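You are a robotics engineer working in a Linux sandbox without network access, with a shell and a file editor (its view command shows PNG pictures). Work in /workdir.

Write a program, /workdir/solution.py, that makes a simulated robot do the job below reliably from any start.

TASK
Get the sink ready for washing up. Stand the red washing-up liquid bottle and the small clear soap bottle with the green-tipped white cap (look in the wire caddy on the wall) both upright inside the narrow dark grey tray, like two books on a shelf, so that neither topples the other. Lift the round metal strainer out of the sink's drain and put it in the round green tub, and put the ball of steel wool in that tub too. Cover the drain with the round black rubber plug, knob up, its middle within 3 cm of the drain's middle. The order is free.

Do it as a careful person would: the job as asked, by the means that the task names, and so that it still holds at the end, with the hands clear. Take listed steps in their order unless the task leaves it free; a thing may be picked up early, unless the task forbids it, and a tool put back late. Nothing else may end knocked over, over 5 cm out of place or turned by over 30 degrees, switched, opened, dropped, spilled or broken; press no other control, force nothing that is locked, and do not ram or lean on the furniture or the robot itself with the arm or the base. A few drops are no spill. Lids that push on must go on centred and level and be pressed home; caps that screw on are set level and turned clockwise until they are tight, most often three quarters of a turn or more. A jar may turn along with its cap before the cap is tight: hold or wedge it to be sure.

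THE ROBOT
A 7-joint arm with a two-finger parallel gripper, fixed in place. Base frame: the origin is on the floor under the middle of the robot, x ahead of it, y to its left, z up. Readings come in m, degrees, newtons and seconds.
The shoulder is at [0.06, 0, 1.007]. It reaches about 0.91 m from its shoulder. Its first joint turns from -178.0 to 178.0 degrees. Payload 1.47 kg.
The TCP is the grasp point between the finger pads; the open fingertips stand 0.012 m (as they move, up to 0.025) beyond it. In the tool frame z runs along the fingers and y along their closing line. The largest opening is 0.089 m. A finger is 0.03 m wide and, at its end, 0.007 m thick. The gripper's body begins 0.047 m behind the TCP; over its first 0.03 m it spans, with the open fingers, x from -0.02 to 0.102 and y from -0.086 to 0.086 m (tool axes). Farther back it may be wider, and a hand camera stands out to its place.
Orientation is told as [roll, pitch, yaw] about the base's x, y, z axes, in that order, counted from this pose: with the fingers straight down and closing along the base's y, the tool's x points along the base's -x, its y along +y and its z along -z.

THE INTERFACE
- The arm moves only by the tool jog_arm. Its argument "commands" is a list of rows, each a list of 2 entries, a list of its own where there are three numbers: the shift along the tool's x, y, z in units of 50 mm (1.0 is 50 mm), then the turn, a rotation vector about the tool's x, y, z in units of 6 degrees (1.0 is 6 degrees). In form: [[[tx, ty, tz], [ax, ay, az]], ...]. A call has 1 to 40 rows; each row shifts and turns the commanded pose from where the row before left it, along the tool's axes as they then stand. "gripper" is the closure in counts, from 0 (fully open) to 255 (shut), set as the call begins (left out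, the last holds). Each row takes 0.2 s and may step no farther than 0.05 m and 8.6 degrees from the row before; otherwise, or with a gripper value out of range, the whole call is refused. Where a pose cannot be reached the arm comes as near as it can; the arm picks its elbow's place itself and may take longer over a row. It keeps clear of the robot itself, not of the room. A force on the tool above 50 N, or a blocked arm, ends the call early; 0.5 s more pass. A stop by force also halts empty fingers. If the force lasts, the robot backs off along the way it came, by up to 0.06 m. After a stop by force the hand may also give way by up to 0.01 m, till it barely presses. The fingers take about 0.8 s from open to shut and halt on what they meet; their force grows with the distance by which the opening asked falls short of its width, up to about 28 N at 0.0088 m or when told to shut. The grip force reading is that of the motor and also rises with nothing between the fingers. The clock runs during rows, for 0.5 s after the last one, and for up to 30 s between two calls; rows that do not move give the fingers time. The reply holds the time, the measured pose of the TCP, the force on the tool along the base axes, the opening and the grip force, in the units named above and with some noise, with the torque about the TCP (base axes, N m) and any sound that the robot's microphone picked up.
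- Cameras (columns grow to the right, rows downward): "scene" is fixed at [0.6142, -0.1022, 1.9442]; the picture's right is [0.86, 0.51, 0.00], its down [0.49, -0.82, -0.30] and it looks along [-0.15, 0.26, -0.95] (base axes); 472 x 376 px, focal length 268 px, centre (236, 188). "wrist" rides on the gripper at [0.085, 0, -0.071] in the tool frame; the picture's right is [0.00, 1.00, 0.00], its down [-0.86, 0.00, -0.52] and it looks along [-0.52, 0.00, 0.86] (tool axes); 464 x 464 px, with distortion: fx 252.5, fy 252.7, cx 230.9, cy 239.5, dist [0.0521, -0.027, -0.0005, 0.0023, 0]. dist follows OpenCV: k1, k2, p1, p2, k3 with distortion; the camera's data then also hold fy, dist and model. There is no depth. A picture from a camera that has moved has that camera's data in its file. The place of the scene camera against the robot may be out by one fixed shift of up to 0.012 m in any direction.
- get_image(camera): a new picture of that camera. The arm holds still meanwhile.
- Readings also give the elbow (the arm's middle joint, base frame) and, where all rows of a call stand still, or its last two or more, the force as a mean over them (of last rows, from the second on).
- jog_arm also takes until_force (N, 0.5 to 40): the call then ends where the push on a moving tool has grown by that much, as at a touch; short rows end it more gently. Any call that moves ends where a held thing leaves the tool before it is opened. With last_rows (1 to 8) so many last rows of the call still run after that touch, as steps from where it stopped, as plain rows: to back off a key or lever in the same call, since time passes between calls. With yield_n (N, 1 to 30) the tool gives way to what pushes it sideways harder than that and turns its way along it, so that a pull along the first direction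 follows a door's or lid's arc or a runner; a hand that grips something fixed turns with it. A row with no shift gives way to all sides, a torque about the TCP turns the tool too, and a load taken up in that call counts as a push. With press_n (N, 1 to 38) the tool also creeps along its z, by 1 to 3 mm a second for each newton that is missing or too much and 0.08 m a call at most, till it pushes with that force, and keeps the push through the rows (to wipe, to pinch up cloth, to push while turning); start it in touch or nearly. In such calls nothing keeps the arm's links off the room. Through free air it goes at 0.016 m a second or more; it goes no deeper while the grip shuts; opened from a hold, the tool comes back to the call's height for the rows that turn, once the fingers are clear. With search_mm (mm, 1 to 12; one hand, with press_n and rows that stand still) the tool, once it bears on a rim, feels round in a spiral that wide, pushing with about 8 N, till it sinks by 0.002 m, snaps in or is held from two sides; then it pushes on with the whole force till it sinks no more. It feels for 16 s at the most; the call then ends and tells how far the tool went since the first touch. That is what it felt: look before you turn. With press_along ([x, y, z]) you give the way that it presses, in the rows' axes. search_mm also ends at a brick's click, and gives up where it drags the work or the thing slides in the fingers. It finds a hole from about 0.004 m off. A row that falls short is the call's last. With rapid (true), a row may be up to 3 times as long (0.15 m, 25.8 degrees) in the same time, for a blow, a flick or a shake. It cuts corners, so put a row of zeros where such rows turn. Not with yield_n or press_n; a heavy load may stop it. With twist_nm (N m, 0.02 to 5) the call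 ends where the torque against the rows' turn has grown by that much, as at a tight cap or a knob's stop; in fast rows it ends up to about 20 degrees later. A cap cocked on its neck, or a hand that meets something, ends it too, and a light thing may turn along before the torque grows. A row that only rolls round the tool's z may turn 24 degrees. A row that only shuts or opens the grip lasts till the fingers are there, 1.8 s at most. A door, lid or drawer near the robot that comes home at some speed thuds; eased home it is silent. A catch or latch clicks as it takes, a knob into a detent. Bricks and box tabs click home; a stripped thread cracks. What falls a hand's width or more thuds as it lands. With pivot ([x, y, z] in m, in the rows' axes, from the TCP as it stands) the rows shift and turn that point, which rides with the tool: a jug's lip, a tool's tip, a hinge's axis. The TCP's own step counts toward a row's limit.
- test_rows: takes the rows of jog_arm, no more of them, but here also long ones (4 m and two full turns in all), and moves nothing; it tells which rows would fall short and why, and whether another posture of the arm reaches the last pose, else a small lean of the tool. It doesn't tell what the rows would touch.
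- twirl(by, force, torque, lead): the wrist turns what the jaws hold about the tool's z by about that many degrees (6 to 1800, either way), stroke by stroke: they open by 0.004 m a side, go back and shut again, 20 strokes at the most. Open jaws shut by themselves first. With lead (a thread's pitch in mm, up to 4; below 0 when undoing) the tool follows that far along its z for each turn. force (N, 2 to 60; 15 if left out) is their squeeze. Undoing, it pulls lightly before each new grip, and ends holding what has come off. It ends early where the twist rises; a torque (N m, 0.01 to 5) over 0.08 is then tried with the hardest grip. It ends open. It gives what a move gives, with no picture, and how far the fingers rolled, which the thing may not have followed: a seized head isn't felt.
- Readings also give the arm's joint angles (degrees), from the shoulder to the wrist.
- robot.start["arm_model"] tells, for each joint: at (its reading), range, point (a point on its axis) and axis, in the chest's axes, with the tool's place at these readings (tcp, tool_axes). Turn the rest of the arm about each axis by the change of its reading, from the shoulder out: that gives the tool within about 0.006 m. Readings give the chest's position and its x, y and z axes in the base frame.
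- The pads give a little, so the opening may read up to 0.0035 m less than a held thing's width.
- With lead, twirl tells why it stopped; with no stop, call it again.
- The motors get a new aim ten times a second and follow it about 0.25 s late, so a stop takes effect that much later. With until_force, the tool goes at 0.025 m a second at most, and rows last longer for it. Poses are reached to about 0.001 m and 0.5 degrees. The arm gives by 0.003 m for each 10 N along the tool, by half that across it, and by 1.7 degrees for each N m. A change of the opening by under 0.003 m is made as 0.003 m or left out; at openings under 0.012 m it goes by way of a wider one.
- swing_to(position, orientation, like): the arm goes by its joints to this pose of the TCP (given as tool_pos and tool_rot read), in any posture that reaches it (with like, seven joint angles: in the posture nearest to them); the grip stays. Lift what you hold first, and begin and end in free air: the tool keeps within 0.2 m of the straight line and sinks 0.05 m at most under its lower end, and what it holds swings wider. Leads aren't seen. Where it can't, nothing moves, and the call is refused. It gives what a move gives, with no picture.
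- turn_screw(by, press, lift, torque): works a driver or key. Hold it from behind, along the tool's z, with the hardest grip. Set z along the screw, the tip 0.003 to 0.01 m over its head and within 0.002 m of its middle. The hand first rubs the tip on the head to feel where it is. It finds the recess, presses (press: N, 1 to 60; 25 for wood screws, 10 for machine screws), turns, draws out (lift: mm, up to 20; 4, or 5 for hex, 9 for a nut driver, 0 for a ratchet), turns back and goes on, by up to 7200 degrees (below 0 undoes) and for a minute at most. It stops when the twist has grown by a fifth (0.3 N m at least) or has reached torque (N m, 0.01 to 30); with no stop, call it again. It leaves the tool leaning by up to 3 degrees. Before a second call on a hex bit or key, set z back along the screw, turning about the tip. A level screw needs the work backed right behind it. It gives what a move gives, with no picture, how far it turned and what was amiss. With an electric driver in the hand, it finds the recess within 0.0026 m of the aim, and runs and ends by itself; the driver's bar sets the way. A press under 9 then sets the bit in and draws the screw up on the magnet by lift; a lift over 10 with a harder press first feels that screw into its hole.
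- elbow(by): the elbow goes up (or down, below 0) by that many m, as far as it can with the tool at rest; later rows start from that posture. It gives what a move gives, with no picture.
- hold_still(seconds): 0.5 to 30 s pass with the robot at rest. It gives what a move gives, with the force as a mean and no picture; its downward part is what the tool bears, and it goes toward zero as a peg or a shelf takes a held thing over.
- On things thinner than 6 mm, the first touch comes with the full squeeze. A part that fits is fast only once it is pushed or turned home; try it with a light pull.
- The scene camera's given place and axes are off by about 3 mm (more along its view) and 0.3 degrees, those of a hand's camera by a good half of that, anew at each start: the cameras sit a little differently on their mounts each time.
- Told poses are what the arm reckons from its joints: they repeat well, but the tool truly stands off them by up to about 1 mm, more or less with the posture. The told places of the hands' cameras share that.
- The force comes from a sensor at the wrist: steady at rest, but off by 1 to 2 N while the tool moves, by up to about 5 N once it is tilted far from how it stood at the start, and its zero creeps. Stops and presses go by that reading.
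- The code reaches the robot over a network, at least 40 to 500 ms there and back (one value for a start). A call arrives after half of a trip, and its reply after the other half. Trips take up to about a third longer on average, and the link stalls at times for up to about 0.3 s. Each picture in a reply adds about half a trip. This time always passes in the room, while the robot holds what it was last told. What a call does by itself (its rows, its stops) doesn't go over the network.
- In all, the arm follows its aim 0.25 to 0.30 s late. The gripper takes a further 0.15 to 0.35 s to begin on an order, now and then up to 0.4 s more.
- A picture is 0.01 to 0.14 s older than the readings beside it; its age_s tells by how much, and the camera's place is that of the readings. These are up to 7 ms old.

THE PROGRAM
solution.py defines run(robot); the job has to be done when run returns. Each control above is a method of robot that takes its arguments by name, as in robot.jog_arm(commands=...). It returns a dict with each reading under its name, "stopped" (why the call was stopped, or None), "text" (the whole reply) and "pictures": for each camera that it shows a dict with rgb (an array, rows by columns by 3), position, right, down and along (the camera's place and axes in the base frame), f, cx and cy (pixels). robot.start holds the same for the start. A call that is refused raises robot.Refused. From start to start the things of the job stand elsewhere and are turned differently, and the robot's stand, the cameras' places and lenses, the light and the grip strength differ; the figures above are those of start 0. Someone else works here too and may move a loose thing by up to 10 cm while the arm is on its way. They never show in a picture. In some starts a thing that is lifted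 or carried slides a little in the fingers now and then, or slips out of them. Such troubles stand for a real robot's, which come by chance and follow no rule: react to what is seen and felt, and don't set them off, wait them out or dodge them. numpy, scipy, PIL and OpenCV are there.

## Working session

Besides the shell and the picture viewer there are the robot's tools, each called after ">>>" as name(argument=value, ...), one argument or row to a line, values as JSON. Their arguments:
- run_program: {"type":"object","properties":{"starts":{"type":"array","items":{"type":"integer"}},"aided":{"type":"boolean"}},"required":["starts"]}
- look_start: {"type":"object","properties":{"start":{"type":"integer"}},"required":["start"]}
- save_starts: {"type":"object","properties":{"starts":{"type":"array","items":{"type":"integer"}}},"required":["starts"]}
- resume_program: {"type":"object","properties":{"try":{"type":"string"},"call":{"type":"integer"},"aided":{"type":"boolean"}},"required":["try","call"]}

Start 0 reads:
time: 0.0
tool_pos: [0.4313, -0.0901, 1.1983]
tool_rot: [0.1, 0.2, 0.1]
wrist_force: [0.0, 0.0, 0.0]
ft_torque: [0.0, 0.0, 0.0]
grip_width: 0.0889
gripper_force: 0.0
joint angles: [-112.5, -44.5, 52.4, 88.6, 38.2, 116.6, 129.5]
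elbow: [0.168, 0.1532, 1.239]
chest position: [0.0, 0.0001, 1.007]
chest axes: [[1.0, 0.0004, 0.0], [-0.0004, 1.0, 0.0], [0.0, 0.0, 1.0]]
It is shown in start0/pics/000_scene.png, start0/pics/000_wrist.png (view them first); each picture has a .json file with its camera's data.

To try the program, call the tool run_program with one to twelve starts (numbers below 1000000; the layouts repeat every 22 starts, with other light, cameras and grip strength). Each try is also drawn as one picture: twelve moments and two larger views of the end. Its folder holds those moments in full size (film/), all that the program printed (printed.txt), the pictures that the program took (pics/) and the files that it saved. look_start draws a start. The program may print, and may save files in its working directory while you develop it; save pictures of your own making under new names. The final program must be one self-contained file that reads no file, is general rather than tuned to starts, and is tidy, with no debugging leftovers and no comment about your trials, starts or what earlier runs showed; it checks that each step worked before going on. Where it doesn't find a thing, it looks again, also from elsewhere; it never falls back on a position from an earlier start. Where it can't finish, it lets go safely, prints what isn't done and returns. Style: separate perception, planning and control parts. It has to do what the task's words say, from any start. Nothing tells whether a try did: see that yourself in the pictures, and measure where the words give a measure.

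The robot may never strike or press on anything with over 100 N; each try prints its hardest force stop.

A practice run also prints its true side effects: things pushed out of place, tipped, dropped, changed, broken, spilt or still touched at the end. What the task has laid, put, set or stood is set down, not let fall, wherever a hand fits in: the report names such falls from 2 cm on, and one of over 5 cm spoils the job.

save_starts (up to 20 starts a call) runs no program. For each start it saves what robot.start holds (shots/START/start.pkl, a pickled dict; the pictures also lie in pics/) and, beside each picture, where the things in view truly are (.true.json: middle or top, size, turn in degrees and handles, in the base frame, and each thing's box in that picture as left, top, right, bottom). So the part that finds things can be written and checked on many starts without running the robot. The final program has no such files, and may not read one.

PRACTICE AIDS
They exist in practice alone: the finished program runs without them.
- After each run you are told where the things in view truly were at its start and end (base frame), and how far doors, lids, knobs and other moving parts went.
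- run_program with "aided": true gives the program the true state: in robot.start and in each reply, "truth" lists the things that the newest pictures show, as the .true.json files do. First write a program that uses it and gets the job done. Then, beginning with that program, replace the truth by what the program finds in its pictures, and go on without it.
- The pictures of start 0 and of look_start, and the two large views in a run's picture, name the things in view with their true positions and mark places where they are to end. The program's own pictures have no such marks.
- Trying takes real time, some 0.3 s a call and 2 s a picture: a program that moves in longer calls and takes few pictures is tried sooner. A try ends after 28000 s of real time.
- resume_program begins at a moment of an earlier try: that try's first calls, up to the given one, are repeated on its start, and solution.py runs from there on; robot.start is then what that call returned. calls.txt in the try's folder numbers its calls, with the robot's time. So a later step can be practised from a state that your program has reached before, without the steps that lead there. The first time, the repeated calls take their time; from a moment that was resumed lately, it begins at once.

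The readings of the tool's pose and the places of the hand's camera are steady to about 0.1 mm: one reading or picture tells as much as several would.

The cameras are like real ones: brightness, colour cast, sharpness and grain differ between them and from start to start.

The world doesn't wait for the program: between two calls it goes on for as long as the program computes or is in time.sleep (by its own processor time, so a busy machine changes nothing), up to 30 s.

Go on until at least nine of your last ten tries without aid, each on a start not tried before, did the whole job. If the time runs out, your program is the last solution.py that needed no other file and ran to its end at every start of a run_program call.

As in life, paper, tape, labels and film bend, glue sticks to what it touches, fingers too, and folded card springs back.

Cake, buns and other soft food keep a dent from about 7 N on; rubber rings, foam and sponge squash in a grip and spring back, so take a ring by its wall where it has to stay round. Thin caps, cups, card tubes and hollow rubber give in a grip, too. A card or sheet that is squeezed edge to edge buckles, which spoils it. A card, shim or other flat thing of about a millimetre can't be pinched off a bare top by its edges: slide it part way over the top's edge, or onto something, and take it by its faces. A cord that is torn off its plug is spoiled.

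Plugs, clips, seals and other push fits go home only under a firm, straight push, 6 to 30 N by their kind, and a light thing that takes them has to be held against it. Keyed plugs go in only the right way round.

```bash
cd /workdir; ls -laR . | head -50; cat start0/pics/*.json; nproc; free -g; python3 -V; pip list 2>/dev/null | head -50
```

```text
.:
total 16
drwxr-xr-x  4 agent agent 4096 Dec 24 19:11 .
drwxr-xr-x 22 root  root  4096 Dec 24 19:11 ..
drwxr-xr-x  2 agent agent 4096 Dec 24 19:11 pics
drwxr-xr-x  3 agent agent 4096 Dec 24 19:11 start0

./pics:
total 8
drwxr-xr-x 2 agent agent 4096 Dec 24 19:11 .
drwxr-xr-x 4 agent agent 4096 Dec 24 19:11 ..

./start0:
total 12
drwxr-xr-x 3 agent agent 4096 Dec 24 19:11 .
drwxr-xr-x 4 agent agent 4096 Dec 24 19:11 ..
drwxr-xr-x 2 agent agent 4096 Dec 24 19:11 pics

./start0/pics:
total 616
drwxr-xr-x 2 agent agent   4096 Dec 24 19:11 .
drwxr-xr-x 3 agent agent   4096 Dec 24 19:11 ..
-rw-r--r-- 1 agent agent    195 Jan  1  1970 000_scene.json
-rw-r--r-- 1 agent agent 299239 Jan  1  1970 000_scene.png
-rw-r--r-- 1 agent agent    273 Jan  1  1970 000_wrist.json
-rw-r--r-- 1 agent agent 310697 Jan  1  1970 000_wrist.png
{"position": [0.6142, -0.1022, 1.9442], "right": [0.8601, 0.5102, 0.0], "down": [0.4864, -0.82, -0.3018], "along": [-0.154, 0.2596, -0.9534], "f": 268.5, "cx": 236.0, "cy": 188.0, "age_s": 0.028}{"position": [0.3459, -0.0906, 1.2701], "right": [-0.0022, 1.0, 0.0016], "down": [0.8575, 0.001, 0.5145], "along": [0.5145, 0.0025, -0.8575], "f": 252.5, "cx": 230.9, "cy": 239.5, "fy": 252.7, "dist": [0.0521, -0.027, -0.0005, 0.0023, 0], "model": "radial", "age_s": 0.047}2
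               total        used        free      shared  buff/cache   available
Mem:               3           0           3           0           0           3
Swap:              0           0           0
Python 3.13.15
```

View /workdir/start0/pics/000_scene.png

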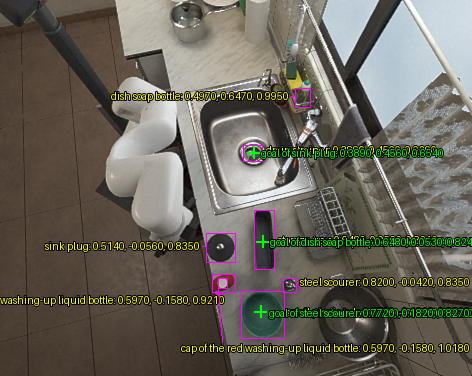

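View /workdir/start0/pics/000_wrist.png

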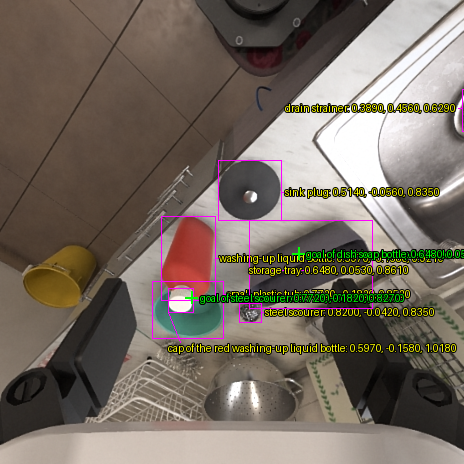

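>>> save_starts(
  starts=[0,1,2,3,4,5,6,7,8,9,10,11,12,13,14,15,16,17,18,19],
)

```text
shots/0: start.pkl, pics/000_scene.true.json, pics/000_wrist.true.json
shots/1: start.pkl, pics/000_scene.true.json, pics/000_wrist.true.json
shots/2: start.pkl, pics/000_scene.true.json, pics/000_wrist.true.json
shots/3: start.pkl, pics/000_scene.true.json, pics/000_wrist.true.json
shots/4: start.pkl, pics/000_scene.true.json, pics/000_wrist.true.json
shots/5: start.pkl, pics/000_scene.true.json, pics/000_wrist.true.json
shots/6: start.pkl, pics/000_scene.true.json, pics/000_wrist.true.json
shots/7: start.pkl, pics/000_scene.true.json, pics/000_wrist.true.json
shots/8: start.pkl, pics/000_scene.true.json, pics/000_wrist.true.json
shots/9: start.pkl, pics/000_scene.true.json, pics/000_wrist.true.json
shots/10: start.pkl, pics/000_scene.true.json, pics/000_wrist.true.json
shots/11: start.pkl, pics/000_scene.true.json, pics/000_wrist.true.json
shots/12: start.pkl, pics/000_scene.true.json, pics/000_wrist.true.json
shots/13: start.pkl, pics/000_scene.true.json, pics/000_wrist.true.json
shots/14: start.pkl, pics/000_scene.true.json, pics/000_wrist.true.json
shots/15: start.pkl, pics/000_scene.true.json, pics/000_wrist.true.json
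shots/16: start.pkl, pics/000_scene.true.json, pics/000_wrist.true.json
shots/17: start.pkl, pics/000_scene.true.json, pics/000_wrist.true.json
shots/18: start.pkl, pics/000_scene.true.json, pics/000_wrist.true.json
shots/19: start.pkl, pics/000_scene.true.json, pics/000_wrist.true.json
```

```bash
cd /workdir; ls shots shots/0 shots/0/pics; cat shots/0/pics/*.true.json; python3 -c "
import numpy,scipy,cv2,PIL;print(numpy.__version__,scipy.__version__,cv2.__version__,PIL.__version__)
import pickle
d=pickle.load(open('shots/0/start.pkl','rb'))
for k,v in d.items():
    if k!='pictures': print(k,v)
for k,v in d['pictures'].items(): print(k,{a:(b if a!='rgb' else b.shape) for a,b in v.items()})
"; python3 -c "import matplotlib"; python3 -c "import torch"; python3 -c "import sklearn"; which gcc g++
```

```text
shots:
0
1
10
11
12
13
14
15
16
17
18
19
2
3
4
5
6
7
8
9

shots/0:
pics
start.pkl

shots/0/pics:
000_scene.json
000_scene.png
000_scene.true.json
000_wrist.json
000_wrist.png
000_wrist.true.json
{"time_s": 0.0, "things": [{"name": "washing-up liquid bottle", "centre": [0.597, -0.158, 0.921], "size": [0.078, 0.05, 0.203], "yaw": 51.0, "tilt": 0, "foot_top_z": [0.82, 1.023], "box": [212, 274, 235, 292]}, {"name": "door tray", "top": [0.648, 0.053, 0.824], "size": [0.155, 0.046], "yaw": -58.0}, {"name": "dish soap bottle", "centre": [0.497, 0.647, 0.995], "size": [0.07, 0.042, 0.103], "yaw": -84.0, "tilt": 0, "foot_top_z": [0.943, 1.046], "box": [295, 88, 310, 107]}, {"name": "drain strainer", "centre": [0.389, 0.456, 0.629], "size": [0.097, 0.097, 0.026], "yaw": -45.0, "tilt": 0, "foot_top_z": [0.616, 0.642], "box": [243, 145, 262, 161]}, {"name": "small plastic tub", "centre": [0.772, -0.182, 0.852], "size": [0.154, 0.15, 0.064], "yaw": -46.0, "tilt": 0, "foot_top_z":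 [0.82, 0.884], "box": [241, 291, 284, 338]}, {"name": "steel scourer", "centre": [0.82, -0.042, 0.835], "size": [0.05, 0.05, 0.03], "yaw": -45.0, "tilt": 0, "foot_top_z": [0.82, 0.85], "box": [283, 278, 296, 292]}, {"name": "sink plug", "centre": [0.514, -0.056, 0.835], "size": [0.116, 0.116, 0.031], "yaw": -74.0, "tilt": 0, "foot_top_z": [0.82, 0.851], "box": [206, 233, 235, 262]}, {"name": "plug hole", "top": [0.389, 0.456, 0.654], "size": [0.028, 0.028], "yaw": -45.0}, {"name": "cap of the red washing-up liquid bottle", "centre": [0.597, -0.158, 1.018], "size": [0.031, 0.031, 0.016], "yaw": 51.0, "tilt": 0, "foot_top_z": [1.01, 1.026], "box": [218, 278, 227, 288]}, {"name": "storage tray", "centre": [0.648, 0.053, 0.861], "size": [0.224, 0.067, 0.082], "yaw": -58.0, "tilt": 0, "foot_top_z": [0.82, 0.902], "box": [254, 210, 274, 269]}]}{"time_s": 0.0, "things": [{"name": "washing-up liquid bottle", "centre": [0.597, -0.158, 0.921], "size": [0.078, 0.05, 0.203], "yaw": 51.0, "tilt": 0, "foot_top_z": [0.82, 1.023], "box": [161, 216, 215, 300]}, {"name": "door tray", "top": [0.648, 0.053, 0.824], "size": [0.155, 0.046], "yaw": -58.0}, {"name": "dish soap bottle", "centre": [0.497, 0.647, 0.995], "size": [0.07, 0.042, 0.103], "yaw": -84.0, "tilt": 0, "foot_top_z": [0.943, 1.046]}, {"name": "drain strainer", "centre": [0.389, 0.456, 0.629], "size": [0.097, 0.097, 0.026], "yaw": -45.0, "tilt": 0, "foot_top_z": [0.616, 0.642], "box": [462, 89, 478, 131]}, {"name": "small plastic tub", "centre": [0.772, -0.182, 0.852], "size": [0.154, 0.15, 0.064], "yaw": -46.0, "tilt": 0, "foot_top_z": [0.82, 0.884], "box": [152, 281, 223, 338]}, {"name": "steel scourer", "centre": [0.82, -0.042, 0.835], "size": [0.05, 0.05, 0.03], "yaw": -45.0, "tilt": 0, "foot_top_z": [0.82, 0.85], "box":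 [239, 303, 261, 322]}, {"name": "sink plug", "centre": [0.514, -0.056, 0.835], "size": [0.116, 0.116, 0.031], "yaw": -74.0, "tilt": 0, "foot_top_z": [0.82, 0.851], "box": [218, 160, 281, 220]}, {"name": "plug hole", "top": [0.389, 0.456, 0.654], "size": [0.028, 0.028], "yaw": -45.0}, {"name": "cap of the red washing-up liquid bottle", "centre": [0.597, -0.158, 1.018], "size": [0.031, 0.031, 0.016], "yaw": 51.0, "tilt": 0, "foot_top_z": [1.01, 1.026], "box": [168, 288, 193, 312]}, {"name": "storage tray", "centre": [0.648, 0.053, 0.861], "size": [0.224, 0.067, 0.082], "yaw": -58.0, "tilt": 0, "foot_top_z": [0.82, 0.902], "box": [249, 220, 372, 308]}]}2.3.5 1.16.1 4.12.0 12.3.0
stopped None
text time: 0.0
tool_pos: [0.4313, -0.0901, 1.1983]
tool_rot: [0.1, 0.2, 0.1]
wrist_force: [0.0, 0.0, 0.0]
ft_torque: [0.0, 0.0, 0.0]
grip_width: 0.0889
gripper_force: 0.0
joint angles: [-112.5, -44.5, 52.4, 88.6, 38.2, 116.6, 129.5]
elbow: [0.168, 0.1532, 1.239]
chest position: [0.0, 0.0001, 1.007]
chest axes: [[1.0, 0.0004, 0.0], [-0.0004, 1.0, 0.0], [0.0, 0.0, 1.0]]
time 0.0
tool_pos [0.4313, -0.0901, 1.1983]
tool_rot [0.1, 0.2, 0.1]
wrist_force [0.0, 0.0, 0.0]
ft_torque [0.0, 0.0, 0.0]
grip_width 0.0889
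gripper_force 0.0
joint angles [-112.5, -44.5, 52.4, 88.6, 38.2, 116.6, 129.5]
elbow [0.168, 0.1532, 1.239]
chest position [0.0, 0.0001, 1.007]
chest axes [[1.0, 0.0004, 0.0], [-0.0004, 1.0, 0.0], [0.0, 0.0, 1.0]]
arm_model {'at': [-112.48, -44.47, 52.37, 88.6, 38.2, 116.58, 129.52], 'range': [[-175.0, 175.0], [-116.0, 118.0], [-175.0, 175.0], [-3.0, 181.0], [-175.0, 175.0], [-95.0, 178.0], [-175.0, 175.0]], 'point': [[0.06, 0.0, 0.0], [0.06, 0.0, 0.0], [0.1385, 0.1896, 0.2091], [0.1682, 0.1526, 0.2316], [0.3836, -0.032, 0.4384], [0.3836, -0.032, 0.4384], [0.4318, -0.0904, 0.3412]], 'axis': [[0.0, 0.0, 1.0], [0.924, -0.3824, 0.0], [0.2679, 0.6472, 0.7137], [0.7802, 0.2888, -0.5548], [0.5716, -0.6894, 0.4449], [0.7702, 0.6378, -0.0013], [-0.0027, 0.0013, -1.0]], 'slides': [False, False, False, False, False, False, False], 'tcp': [0.4314, -0.0903, 0.1914], 'tool_axes': [[-1.0, -0.0018, 0.0027], [-0.0018, 1.0, 0.0013], [-0.0027, 0.0013, -1.0]]}
scene {'position': array([ 0.6142, -0.1022,  1.9442]), 'right': array([0.8601, 0.5102, 0.    ]), 'down': array([ 0.4864, -0.82  , -0.3018]), 'along': array([-0.154 ,  0.2596, -0.9534]), 'f': 268.5, 'cx': 236.0, 'cy': 188.0, 'age_s': 0.028, 'rgb': (376, 472, 3)}
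wrist {'position': array([ 0.3459, -0.0906,  1.2701]), 'right': array([-0.0022,  1.    ,  0.0016]), 'down': array([0.8575, 0.001 , 0.5145]), 'along': array([ 0.5145,  0.0025, -0.8575]), 'f': 252.5, 'cx': 230.9, 'cy': 239.5, 'fy': 252.7, 'dist': array([ 0.0521, -0.027 , -0.0005,  0.0023,  0.    ]), 'model': 'radial', 'age_s': 0.047, 'rgb': (464, 464, 3)}Traceback (most recent call last):
  File "<string>", line 1, in <module>
    import matplotlib
ModuleNotFoundError: No module named 'matplotlib'
Traceback (most recent call last):
  File "<string>", line 1, in <module>
    import torch
ModuleNotFoundError: No module named 'torch'
Traceback (most recent call last):
  File "<string>", line 1, in <module>
    import sklearn
ModuleNotFoundError: No module named 'sklearn'
which: no gcc in (/usr/local/sbin:/usr/local/bin:/usr/sbin:/usr/bin:/sbin:/bin)
which: no g++ in (/usr/local/sbin:/usr/local/bin:/usr/sbin:/usr/bin:/sbin:/bin)
```

>>> save_starts(
  starts=[20,21,22,23,24,25,26,27,28,29,30,31,32,33,34,35,36,37,38,39],
)

```text
shots/20: start.pkl, pics/000_scene.true.json, pics/000_wrist.true.json
shots/21: start.pkl, pics/000_scene.true.json, pics/000_wrist.true.json
shots/22: start.pkl, pics/000_scene.true.json, pics/000_wrist.true.json
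shots/23: start.pkl, pics/000_scene.true.json, pics/000_wrist.true.json
shots/24: start.pkl, pics/000_scene.true.json, pics/000_wrist.true.json
shots/25: start.pkl, pics/000_scene.true.json, pics/000_wrist.true.json
shots/26: start.pkl, pics/000_scene.true.json, pics/000_wrist.true.json
shots/27: start.pkl, pics/000_scene.true.json, pics/000_wrist.true.json
shots/28: start.pkl, pics/000_scene.true.json, pics/000_wrist.true.json
shots/29: start.pkl, pics/000_scene.true.json, pics/000_wrist.true.json
shots/30: start.pkl, pics/000_scene.true.json, pics/000_wrist.true.json
shots/31: start.pkl, pics/000_scene.true.json, pics/000_wrist.true.json
shots/32: start.pkl, pics/000_scene.true.json, pics/000_wrist.true.json
shots/33: start.pkl, pics/000_scene.true.json, pics/000_wrist.true.json
shots/34: start.pkl, pics/000_scene.true.json, pics/000_wrist.true.json
shots/35: start.pkl, pics/000_scene.true.json, pics/000_wrist.true.json
shots/36: start.pkl, pics/000_scene.true.json, pics/000_wrist.true.json
shots/37: start.pkl, pics/000_scene.true.json, pics/000_wrist.true.json
shots/38: start.pkl, pics/000_scene.true.json, pics/000_wrist.true.json
shots/39: start.pkl, pics/000_scene.true.json, pics/000_wrist.true.json
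```

```bash
cd /workdir; mkdir -p dev view; cat > dev/tab.py <<'E'
import json,pickle,numpy as np,glob
for s in range(40):
    try: d=pickle.load(open(f'shots/{s}/start.pkl','rb'))
    except: continue
    t={x['name']:x for x in json.load(open(f'shots/{s}/pics/000_scene.true.json'))['things']}
    def f(n):
        if n not in t: return 'NONE'
        x=t[n]; c=x.get('centre',x.get('top')); return '(%.3f %.3f %.3f y%4d)'%(*c,x['yaw'])
    print(s,'red',f('washing-up liquid bottle'),'soap',f('dish soap bottle'),'str',f('drain strainer'),'tub',f('small plastic tub'),'wool',f('steel scourer'),'plug',f('sink plug'),'tray',f('storage tray'))
    p=d['pictures']['scene']
    print('    tool',d['tool_pos'],d['tool_rot'],'cam',p['position'],p['along'],p['right'],p['f'],p['rgb'].shape, 'chest',d['chest position'], len(t))
E
python3 dev/tab.py
```

```text
0 red (0.597 -0.158 0.921 y  51) soap (0.497 0.647 0.995 y -84) str (0.389 0.456 0.629 y -45) tub (0.772 -0.182 0.852 y -46) wool (0.820 -0.042 0.835 y -45) plug (0.514 -0.056 0.835 y -74) tray (0.648 0.053 0.861 y -58)
    tool [0.4313, -0.0901, 1.1983] [0.1, 0.2, 0.1] cam [ 0.6142 -0.1022  1.9442] [-0.154   0.2596 -0.9534] [0.8601 0.5102 0.    ] 268.5 (376, 472, 3) chest [0.0, 0.0001, 1.007] 10
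1 red (0.358 -0.505 0.921 y  10) soap (0.795 0.100 0.995 y -90) str (0.597 0.047 0.629 y -90) tub (0.384 -0.685 0.852 y -33) wool (0.550 -0.610 0.835 y -90) plug (0.354 -0.348 0.835 y -67) tray (0.536 -0.378 0.861 y  99)
    tool [0.3301, -0.2373, 1.178] [0.0, 0.0, 0.0] cam [ 0.5257 -0.5175  1.9523] [-0.0561  0.2592 -0.9642] [0.9774 0.2114 0.    ] 274.7 (376, 472, 3) chest [0.0, -0.0, 1.0071] 13
2 red (0.357 -0.571 0.921 y  89) soap (0.745 0.050 0.995 y -90) str (0.547 -0.003 0.629 y -90) tub (0.317 -0.722 0.852 y -18) wool (0.500 -0.660 0.835 y -90) plug (0.316 -0.446 0.835 y -85) tray NONE
    tool [0.3152, -0.2323, 1.2548] [0.0, 0.0, 0.0] cam [ 0.4134 -0.4956  1.9524] [ 0.0159  0.2374 -0.9713] [ 0.9978 -0.0668  0.    ] 258.6 (376, 472, 3) chest [0.0001, -0.0001, 1.0068] 13
3 red (0.280 -0.569 0.921 y -32) soap (0.757 0.039 0.995 y   1) str (0.547 -0.003 0.629 y -90) tub (0.291 -0.721 0.852 y   0) wool (0.476 -0.702 0.835 y   0) plug (0.280 -0.402 0.835 y  80) tray NONE
    tool [0.178, -0.3489, 1.2402] [0.0, 0.0, 0.0] cam [ 0.3297 -0.4139  1.9502] [ 0.1918  0.14   -0.9714] [ 0.5896 -0.8077  0.    ] 284.7 (376, 472, 3) chest [-0.0, 0.0, 1.0071] 9
4 red (0.329 -0.487 0.921 y  12) soap (0.815 0.098 0.995 y  82) str (0.597 0.047 0.629 y -90) tub (0.430 -0.690 0.852 y -90) wool (0.550 -0.610 0.835 y -90) plug (0.425 -0.355 0.835 y  76) tray NONE
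    tool [0.3179, -0.0404, 1.1797] [-0.1, -0.1, 0.0] cam [ 0.463  -0.4643  1.9695] [ 0.0061  0.2343 -0.9721] [ 0.9997 -0.0259  0.    ] 273.6 (376, 472, 3) chest [-0.0002, 0.0, 1.007] 11
5 red (0.289 -0.475 0.921 y 166) soap (0.745 0.150 0.995 y -90) str (0.547 0.097 0.629 y -90) tub (0.292 -0.621 0.852 y-113) wool (0.454 -0.687 0.835 y  25) plug (0.334 -0.341 0.835 y -81) tray (0.502 -0.432 0.861 y -85)
    tool [0.443, -0.2424, 1.153] [0.0, 0.0, 0.0] cam [ 0.3632 -0.3424  1.967 ] [ 0.0128  0.1732 -0.9848] [ 0.9973 -0.0735  0.    ] 241.6 (376, 472, 3) chest [0.0, -0.0001, 1.0071] 16
6 red (0.298 -0.538 0.921 y  20) soap (0.745 0.050 0.995 y -90) str (0.547 -0.003 0.629 y -90) tub (0.355 -0.754 0.852 y 111) wool (0.500 -0.660 0.835 y -90) plug (0.365 -0.388 0.835 y 166) tray NONE
    tool [0.3819, -0.088, 1.237] [0.0, 0.0, 0.1] cam [ 0.7648 -0.383   1.9334] [-0.3204  0.1499 -0.9353] [0.4239 0.9057 0.    ] 345.7 (376, 472, 3) chest [-0.0, -0.0, 1.0069] 11
7 red (0.281 -0.521 0.921 y  85) soap (0.760 0.102 0.995 y -85) str (0.547 0.047 0.629 y -90) tub (0.308 -0.699 0.852 y  26) wool (0.483 -0.615 0.835 y 163) plug (0.338 -0.390 0.835 y 102) tray NONE
    tool [0.3606, -0.1767, 1.2196] [0.0, 0.0, 0.0] cam [ 0.5536 -0.6689  1.9049] [-0.0861  0.3928 -0.9156] [0.9768 0.2142 0.    ] 273.1 (376, 472, 3) chest [0.0001, 0.0, 1.007] 12
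8 red (0.494 -0.049 0.921 y  40) soap (0.385 0.739 0.995 y -45) str (0.283 0.562 0.629 y -45) tub (0.635 -0.138 0.852 y  -2) wool (0.745 -0.024 0.835 y-104) plug (0.403 0.102 0.835 y-166) tray NONE
    tool [0.3463, 0.3071, 1.1932] [0.0, 0.0, 0.0] cam [0.5681 0.2413 2.0067] [-0.1403  0.1226 -0.9825] [0.6582 0.7529 0.    ] 253.0 (376, 472, 3) chest [0.0001, 0.0, 1.0067] 12
9 red (0.261 -0.403 0.921 y -37) soap (0.745 0.200 0.995 y -90) str (0.547 0.147 0.629 y -90) tub (0.329 -0.623 0.852 y -96) wool (0.500 -0.510 0.835 y -90) plug (0.318 -0.225 0.836 y  -5) tray NONE
    tool [0.3798, 0.0977, 1.1531] [0.1, -0.1, -0.2] cam [ 0.3995 -0.4193  1.9878] [-0.0256  0.2433 -0.9696] [0.9945 0.1046 0.    ] 276.9 (376, 472, 3) chest [0.0, -0.0, 1.0071] 11
10 red (0.292 -0.423 0.921 y   1) soap (0.754 0.181 0.995 y -16) str (0.547 0.147 0.629 y -90) tub (0.290 -0.576 0.852 y 154) wool (0.492 -0.619 0.835 y  95) plug (0.265 -0.287 0.835 y  94) tray NONE
    tool [0.3038, 0.1031, 1.1868] [-0.1, -0.1, -0.1] cam [ 0.5442 -0.4232  1.9473] [-0.0506  0.2688 -0.9619] [0.9828 0.1849 0.    ] 279.0 (376, 472, 3) chest [-0.0, 0.0001, 1.0071] 11
11 red (0.348 -0.492 0.921 y -55) soap (0.745 0.150 0.995 y -90) str (0.547 0.097 0.629 y -90) tub (0.380 -0.640 0.852 y -90) wool (0.500 -0.560 0.835 y -90) plug (0.313 -0.341 0.835 y-110) tray NONE
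    tool [0.3909, -0.027, 1.2339] [0.0, 0.0, 0.0] cam [ 0.5561 -0.3633  1.9479] [-0.0389  0.2242 -0.9738] [0.9853 0.171  0.    ] 259.0 (376, 472, 3) chest [0.0, -0.0001, 1.007] 11
12 red (0.296 -0.481 0.921 y -21) soap (0.745 0.100 0.995 y -90) str (0.547 0.047 0.629 y -90) tub (0.354 -0.698 0.852 y  64) wool (0.500 -0.610 0.835 y -90) plug (0.321 -0.338 0.835 y  33) tray NONE
    tool [0.3451, -0.1856, 1.2364] [0.0, 0.0, 0.0] cam [ 0.7366 -0.48    1.9141] [-0.215   0.2758 -0.9369] [0.7886 0.6148 0.    ] 328.8 (376, 472, 3) chest [0.0002, 0.0001, 1.0071] 13
13 red (0.273 -0.489 0.921 y-132) soap (0.745 0.150 0.995 y -90) str (0.547 0.097 0.629 y -90) tub (0.317 -0.654 0.852 y -71) wool (0.458 -0.629 0.835 y 170) plug (0.273 -0.340 0.835 y 116) tray NONE
    tool [0.3874, -0.0584, 1.1677] [0.0, 0.0, 0.0] cam [ 0.5877 -0.5672  1.9213] [-0.1071  0.359  -0.9272] [0.9583 0.2859 0.    ] 275.4 (376, 472, 3) chest [0.0001, 0.0001, 1.0069] 11
14 red (0.360 -0.487 0.921 y  16) soap (0.745 0.100 0.995 y -90) str (0.547 0.047 0.629 y -90) tub (0.279 -0.673 0.852 y  92) wool (0.464 -0.645 0.835 y -15) plug (0.300 -0.328 0.835 y-121) tray NONE
    tool [0.4241, 0.0032, 1.183] [0.0, 0.1, 0.0] cam [ 0.5984 -0.2765  1.9477] [-0.1102  0.1085 -0.988 ] [0.7018 0.7124 0.    ] 358.7 (376, 472, 3) chest [-0.0001, 0.0001, 1.0068] 11
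15 red (0.365 -0.519 0.921 y  79) soap (0.852 0.113 0.995 y  20) str (0.647 0.047 0.629 y -90) tub (0.451 -0.701 0.852 y -62) wool (0.600 -0.610 0.835 y -90) plug (0.406 -0.327 0.836 y  12) tray NONE
    tool [0.3066, 0.0933, 1.1856] [0.0, 0.0, 0.0] cam [ 0.5032 -0.5705  1.9633] [-0.0098  0.3033 -0.9528] [0.9995 0.0323 0.    ] 263.9 (376, 472, 3) chest [-0.0, 0.0, 1.0071] 8
16 red (0.283 -0.534 0.921 y -11) soap (0.767 0.049 0.995 y 109) str (0.547 -0.003 0.629 y -90) tub (0.294 -0.684 0.852 y  77) wool (0.482 -0.671 0.835 y  84) plug (0.332 -0.384 0.835 y  -9) tray NONE
    tool [0.3575, -0.1921, 1.1956] [0.0, 0.0, 0.0] cam [ 0.1469 -0.2146  2.2766] [ 0.2438 -0.0123 -0.9698] [-0.0503 -0.9987  0.    ] 490.8 (376, 472, 3) chest [-0.0, -0.0002, 1.0069] 12
17 red (0.383 -0.544 0.921 y   5) soap (0.795 0.100 0.995 y -90) str (0.597 0.047 0.629 y -90) tub (0.337 -0.704 0.852 y -99) wool (0.550 -0.610 0.835 y -90) plug (0.392 -0.391 0.835 y 172) tray NONE
    tool [0.3208, -0.0033, 1.2408] [0.0, 0.0, 0.1] cam [ 0.371  -0.4956  1.9435] [ 0.1436  0.2479 -0.9581] [ 0.8652 -0.5014  0.    ] 275.7 (376, 472, 3) chest [0.0001, -0.0, 1.007] 8
18 red (0.257 -0.539 0.921 y-124) soap (0.745 0.100 0.995 y -90) str (0.547 0.047 0.629 y -90) tub (0.345 -0.726 0.852 y  87) wool (0.500 -0.610 0.835 y -90) plug (0.284 -0.358 0.835 y  14) tray NONE
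    tool [0.381, -0.0918, 1.2211] [0.0, 0.0, 0.0] cam [ 0.5306 -0.2995  1.9855] [-0.113   0.0734 -0.9909] [0.545  0.8385 0.    ] 302.8 (376, 472, 3) chest [-0.0001, -0.0001, 1.007] 11
19 red (0.260 -0.538 0.921 y -91) soap (0.767 0.045 0.995 y 100) str (0.547 -0.003 0.629 y -90) tub (0.369 -0.730 0.852 y  -8) wool (0.500 -0.660 0.835 y -90) plug (0.287 -0.413 0.835 y-161) tray NONE
    tool [0.3147, -0.1711, 1.2517] [-0.1, -0.1, 0.0] cam [ 0.717  -0.2686  1.9352] [-0.3037  0.0582 -0.951 ] [0.1883 0.9821 0.    ] 340.6 (376, 472, 3) chest [-0.0002, -0.0001, 1.0072] 12
20 red (0.324 -0.496 0.921 y -12) soap (0.745 0.150 0.995 y -90) str (0.547 0.097 0.629 y -90) tub (0.322 -0.642 0.852 y -10) wool (0.500 -0.560 0.835 y -90) plug (0.286 -0.293 0.835 y -15) tray NONE
    tool [0.3918, 0.0056, 1.2408] [0.0, 0.0, 0.0] cam [ 0.5844 -0.4086  1.9475] [-0.0788  0.2661 -0.9607] [0.9588 0.2842 0.    ] 266.7 (376, 472, 3) chest [-0.0001, -0.0001, 1.007] 11
21 red (0.377 -0.511 0.921 y-167) soap (0.845 0.100 0.995 y -90) str (0.647 0.047 0.629 y -90) tub (0.412 -0.710 0.852 y -72) wool (0.600 -0.610 0.835 y -90) plug (0.450 -0.369 0.835 y  20) tray NONE
    tool [0.3562, -0.182, 1.2572] [-0.1, -0.1, -0.1] cam [ 0.3745 -0.6552  2.2923] [ 0.0654  0.2964 -0.9528] [ 0.9765 -0.2155  0.    ] 365.2 (376, 472, 3) chest [-0.0001, -0.0, 1.0068] 9
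22 red (0.597 -0.158 0.921 y  51) soap (0.497 0.647 0.995 y -84) str (0.389 0.456 0.629 y -45) tub (0.772 -0.182 0.852 y -46) wool (0.820 -0.042 0.835 y -45) plug (0.514 -0.056 0.835 y -74) tray NONE
    tool [0.3919, 0.0006, 1.257] [0.0, 0.0, 0.1] cam [ 0.7739 -0.1282  1.9079] [-0.2857  0.2633 -0.9214] [0.6777 0.7353 0.    ] 270.8 (376, 472, 3) chest [-0.0001, 0.0, 1.007] 9
23 red (0.358 -0.505 0.921 y  10) soap (0.795 0.100 0.995 y -90) str (0.597 0.047 0.629 y -90) tub (0.384 -0.685 0.852 y -33) wool (0.550 -0.610 0.835 y -90) plug (0.354 -0.348 0.835 y -67) tray NONE
    tool [0.3824, 0.0719, 1.2179] [0.0, 0.0, 0.0] cam [ 0.8108 -0.4347  1.9134] [-0.2684  0.2529 -0.9295] [0.6857 0.7279 0.    ] 371.7 (376, 472, 3) chest [0.0001, -0.0001, 1.0069] 11
24 red (0.357 -0.571 0.921 y  89) soap (0.745 0.050 0.995 y -90) str (0.547 -0.003 0.629 y -90) tub (0.317 -0.722 0.852 y -18) wool (0.500 -0.660 0.835 y -90) plug (0.316 -0.446 0.835 y -85) tray NONE
    tool [0.1916, -0.3418, 1.2104] [-0.1, 0.0, 0.0] cam [ 0.5815 -0.3017  1.9637] [-0.0776  0.0908 -0.9928] [0.7602 0.6497 0.    ] 380.2 (376, 472, 3) chest [0.0, -0.0001, 1.0072] 9
25 red (0.280 -0.569 0.921 y -32) soap (0.757 0.039 0.995 y   1) str (0.547 -0.003 0.629 y -90) tub (0.291 -0.721 0.852 y   0) wool (0.476 -0.702 0.835 y   0) plug (0.280 -0.402 0.835 y  80) tray NONE
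    tool [0.2771, -0.2762, 1.2629] [0.1, -0.1, 0.0] cam [ 0.4537 -0.38    1.9586] [ 0.0243  0.1191 -0.9926] [ 0.9797 -0.2003  0.    ] 256.7 (376, 472, 3) chest [0.0, 0.0001, 1.0069] 10
26 red (0.329 -0.487 0.921 y  12) soap (0.815 0.098 0.995 y  82) str (0.597 0.047 0.629 y -90) tub (0.430 -0.690 0.852 y -90) wool (0.550 -0.610 0.835 y -90) plug (0.425 -0.355 0.835 y  76) tray NONE
    tool [0.3836, -0.0315, 1.1616] [0.1, 0.1, -0.1] cam [ 0.5792 -0.4368  1.969 ] [-0.0051  0.2301 -0.9732] [0.9998 0.022  0.    ] 262.0 (376, 472, 3) chest [0.0, 0.0001, 1.0069] 11
27 red (0.289 -0.475 0.921 y 166) soap (0.745 0.150 0.995 y -90) str (0.547 0.097 0.629 y -90) tub (0.292 -0.621 0.852 y-113) wool (0.454 -0.687 0.835 y  25) plug (0.334 -0.341 0.835 y -81) tray NONE
    tool [0.1407, -0.41, 1.1776] [0.0, 0.0, 0.0] cam [0.2656 0.1069 1.9099] [ 0.1973 -0.2956 -0.9347] [-0.8317 -0.5552  0.    ] 338.0 (376, 472, 3) chest [0.0, 0.0001, 1.007] 9
28 red (0.298 -0.538 0.921 y  20) soap (0.745 0.050 0.995 y -90) str (0.547 -0.003 0.629 y -90) tub (0.355 -0.754 0.852 y 111) wool (0.500 -0.660 0.835 y -90) plug (0.365 -0.388 0.835 y 166) tray NONE
    tool [0.391, 0.0182, 1.163] [0.1, 0.0, 0.0] cam [ 0.5476 -0.5871  1.9505] [-0.0387  0.297  -0.9541] [0.9916 0.1292 0.    ] 256.5 (376, 472, 3) chest [-0.0001, -0.0001, 1.007] 13
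29 red (0.281 -0.521 0.921 y  85) soap (0.760 0.102 0.995 y -85) str (0.547 0.047 0.629 y -90) tub (0.308 -0.699 0.852 y  26) wool (0.483 -0.615 0.835 y 163) plug (0.338 -0.390 0.835 y 102) tray NONE
    tool [0.298, -0.2544, 1.2374] [0.0, 0.0, 0.1] cam [ 0.405  -0.3915  1.9825] [ 0.0139  0.1772 -0.9841] [ 0.9969 -0.0783  0.    ] 257.6 (376, 472, 3) chest [0.0001, 0.0001, 1.0071] 13
30 red (0.494 -0.049 0.921 y  40) soap (0.385 0.739 0.995 y -45) str (0.283 0.562 0.629 y -45) tub (0.635 -0.138 0.852 y  -2) wool (0.745 -0.024 0.835 y-104) plug (0.403 0.102 0.835 y-166) tray NONE
    tool [0.3484, 0.179, 1.2447] [0.0, 0.0, 0.0] cam [0.6153 0.0384 1.9873] [-0.2143  0.1585 -0.9638] [0.5947 0.8039 0.    ] 287.6 (376, 472, 3) chest [0.0, 0.0001, 1.0069] 13
31 red (0.261 -0.403 0.921 y -37) soap (0.745 0.200 0.995 y -90) str (0.547 0.147 0.629 y -90) tub (0.329 -0.623 0.852 y -96) wool (0.500 -0.510 0.835 y -90) plug (0.318 -0.225 0.836 y  -5) tray NONE
    tool [0.3653, -0.1445, 1.1824] [-0.1, 0.0, 0.0] cam [ 0.5323 -0.2267  2.0011] [-0.1273  0.0709 -0.9893] [0.4865 0.8737 0.    ] 292.2 (376, 472, 3) chest [0.0001, -0.0002, 1.0068] 13
32 red (0.292 -0.423 0.921 y   1) soap (0.754 0.181 0.995 y -16) str (0.547 0.147 0.629 y -90) tub (0.290 -0.576 0.852 y 154) wool (0.492 -0.619 0.835 y  95) plug (0.265 -0.287 0.835 y  94) tray NONE
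    tool [0.3537, -0.1731, 1.2364] [0.0, 0.0, -0.1] cam [ 0.4534 -0.4525  1.9465] [-0.0253  0.2855 -0.958 ] [0.9961 0.0883 0.    ] 279.3 (376, 472, 3) chest [0.0001, -0.0, 1.007] 13
33 red (0.348 -0.492 0.921 y -55) soap (0.745 0.150 0.995 y -90) str (0.547 0.097 0.629 y -90) tub (0.380 -0.640 0.852 y -90) wool (0.500 -0.560 0.835 y -90) plug (0.313 -0.341 0.835 y-110) tray NONE
    tool [0.3203, -0.0039, 1.1735] [0.0, 0.0, 0.0] cam [ 0.6248 -0.2417  1.9478] [-0.1179  0.1151 -0.9863] [0.6986 0.7155 0.    ] 368.0 (376, 472, 3) chest [0.0001, 0.0001, 1.0069] 11
34 red (0.296 -0.481 0.921 y -21) soap (0.745 0.100 0.995 y -90) str (0.547 0.047 0.629 y -90) tub (0.354 -0.698 0.852 y  64) wool (0.500 -0.610 0.835 y -90) plug (0.321 -0.338 0.835 y  33) tray NONE
    tool [0.3881, -0.0521, 1.2095] [-0.1, 0.0, 0.0] cam [ 0.2863 -0.5294  2.3029] [ 0.0964  0.2339 -0.9675] [ 0.9246 -0.381   0.    ] 373.4 (376, 472, 3) chest [-0.0002, -0.0001, 1.0072] 11
35 red (0.273 -0.489 0.921 y-132) soap (0.745 0.150 0.995 y -90) str (0.547 0.097 0.629 y -90) tub (0.317 -0.654 0.852 y -71) wool (0.458 -0.629 0.835 y 170) plug (0.273 -0.340 0.835 y 116) tray NONE
    tool [0.3443, -0.1298, 1.2335] [0.0, 0.0, 0.0] cam [ 0.6197 -0.321   1.9667] [-0.1432  0.1495 -0.9783] [0.7221 0.6918 0.    ] 337.6 (376, 472, 3) chest [0.0, -0.0001, 1.0072] 12
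36 red (0.360 -0.487 0.921 y  16) soap (0.745 0.100 0.995 y -90) str (0.547 0.047 0.629 y -90) tub (0.279 -0.673 0.852 y  92) wool (0.464 -0.645 0.835 y -14) plug (0.300 -0.328 0.835 y-121) tray NONE
    tool [0.3307, -0.1406, 1.2115] [0.0, 0.0, 0.1] cam [ 0.4203 -0.6656  1.8707] [-0.0033  0.4173 -0.9088] [1.     0.0079 0.    ] 267.8 (376, 472, 3) chest [-0.0, 0.0002, 1.0069] 12
37 red (0.365 -0.519 0.921 y  79) soap (0.852 0.113 0.995 y  20) str (0.647 0.047 0.629 y -90) tub (0.451 -0.701 0.852 y -62) wool (0.600 -0.610 0.835 y -90) plug (0.406 -0.327 0.836 y  12) tray NONE
    tool [0.4551, -0.1289, 1.162] [0.0, 0.0, -0.1] cam [ 0.6258 -0.4722  1.9802] [-0.0191  0.2391 -0.9708] [0.9968 0.0797 0.    ] 259.2 (376, 472, 3) chest [0.0001, -0.0, 1.0071] 11
38 red (0.283 -0.534 0.921 y -11) soap (0.767 0.049 0.995 y 109) str (0.547 -0.003 0.629 y -90) tub (0.294 -0.684 0.852 y  77) wool (0.482 -0.671 0.835 y  84) plug (0.332 -0.384 0.835 y  -9) tray NONE
    tool [0.2651, -0.2879, 1.2505] [0.0, 0.0, 0.0] cam [ 0.3639 -0.1569  1.9492] [ 0.0979 -0.0439 -0.9942] [-0.4094 -0.9124  0.    ] 343.0 (376, 472, 3) chest [0.0, 0.0002, 1.0068] 9
39 red (0.383 -0.544 0.921 y   5) soap (0.795 0.100 0.995 y -90) str (0.597 0.047 0.629 y -90) tub (0.337 -0.704 0.852 y -99) wool (0.550 -0.610 0.835 y -90) plug (0.392 -0.391 0.835 y 172) tray (0.520 -0.430 0.861 y -90)
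    tool [0.2422, -0.3942, 1.1731] [0.0, 0.0, -0.1] cam [ 0.1516 -0.4983  1.8904] [ 0.3866  0.24   -0.8905] [ 0.5275 -0.8495  0.    ] 293.1 (376, 472, 3) chest [0.0001, 0.0, 1.0071] 10
```

```bash
cd /workdir; cat > dev/tab2.py <<'E'
import json,pickle,numpy as np,glob
for s in range(40):
    t={}
    for c in ['scene','wrist']:
        for x in json.load(open(f'shots/{s}/pics/000_{c}.true.json'))['things']: t[x['name']]=x
    known=['washing-up liquid bottle','dish soap bottle','drain strainer','small plastic tub','steel scourer','sink plug','plug hole','cap of the red washing-up liquid bottle']
    print(s,[(n,x.get('centre',x.get('top')),x['size'],x['yaw']) for n,x in t.items() if n not in known])
E
python3 dev/tab2.py
cat > dev/mont.py <<'E'
import pickle,sys,cv2,numpy as np
cam=sys.argv[1]; ss=[int(a) for a in sys.argv[3:]]
ims=[pickle.load(open(f'shots/{s}/start.pkl','rb'))['pictures'][cam]['rgb'][:,:,::-1].copy() for s in ss]
for s,i in zip(ss,ims): cv2.putText(i,str(s),(5,20),0,0.7,(0,255,255),2)
while len(ims)%3: ims.append(ims[0]*0)
cv2.imwrite(sys.argv[2],np.vstack([np.hstack(ims[i:i+3]) for i in range(0,len(ims),3)]))
E
python3 dev/mont.py scene view/a.png 0 1 2 3 4 5 6 7 8; python3 dev/mont.py scene view/b.png 9 10 11 12 13 14 15 16 17
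```

```text
0 [('door tray', [0.648, 0.053, 0.824], [0.155, 0.046], -58.0), ('storage tray', [0.648, 0.053, 0.861], [0.224, 0.067, 0.082], -58.0)]Traceback (most recent call last):
  File "/workdir/dev/tab2.py", line 7, in <module>
    print(s,[(n,x.get('centre',x.get('top')),x['size'],x['yaw']) for n,x in t.items() if n not in known])
                                             ~^^^^^^^^
KeyError: 'size'
```

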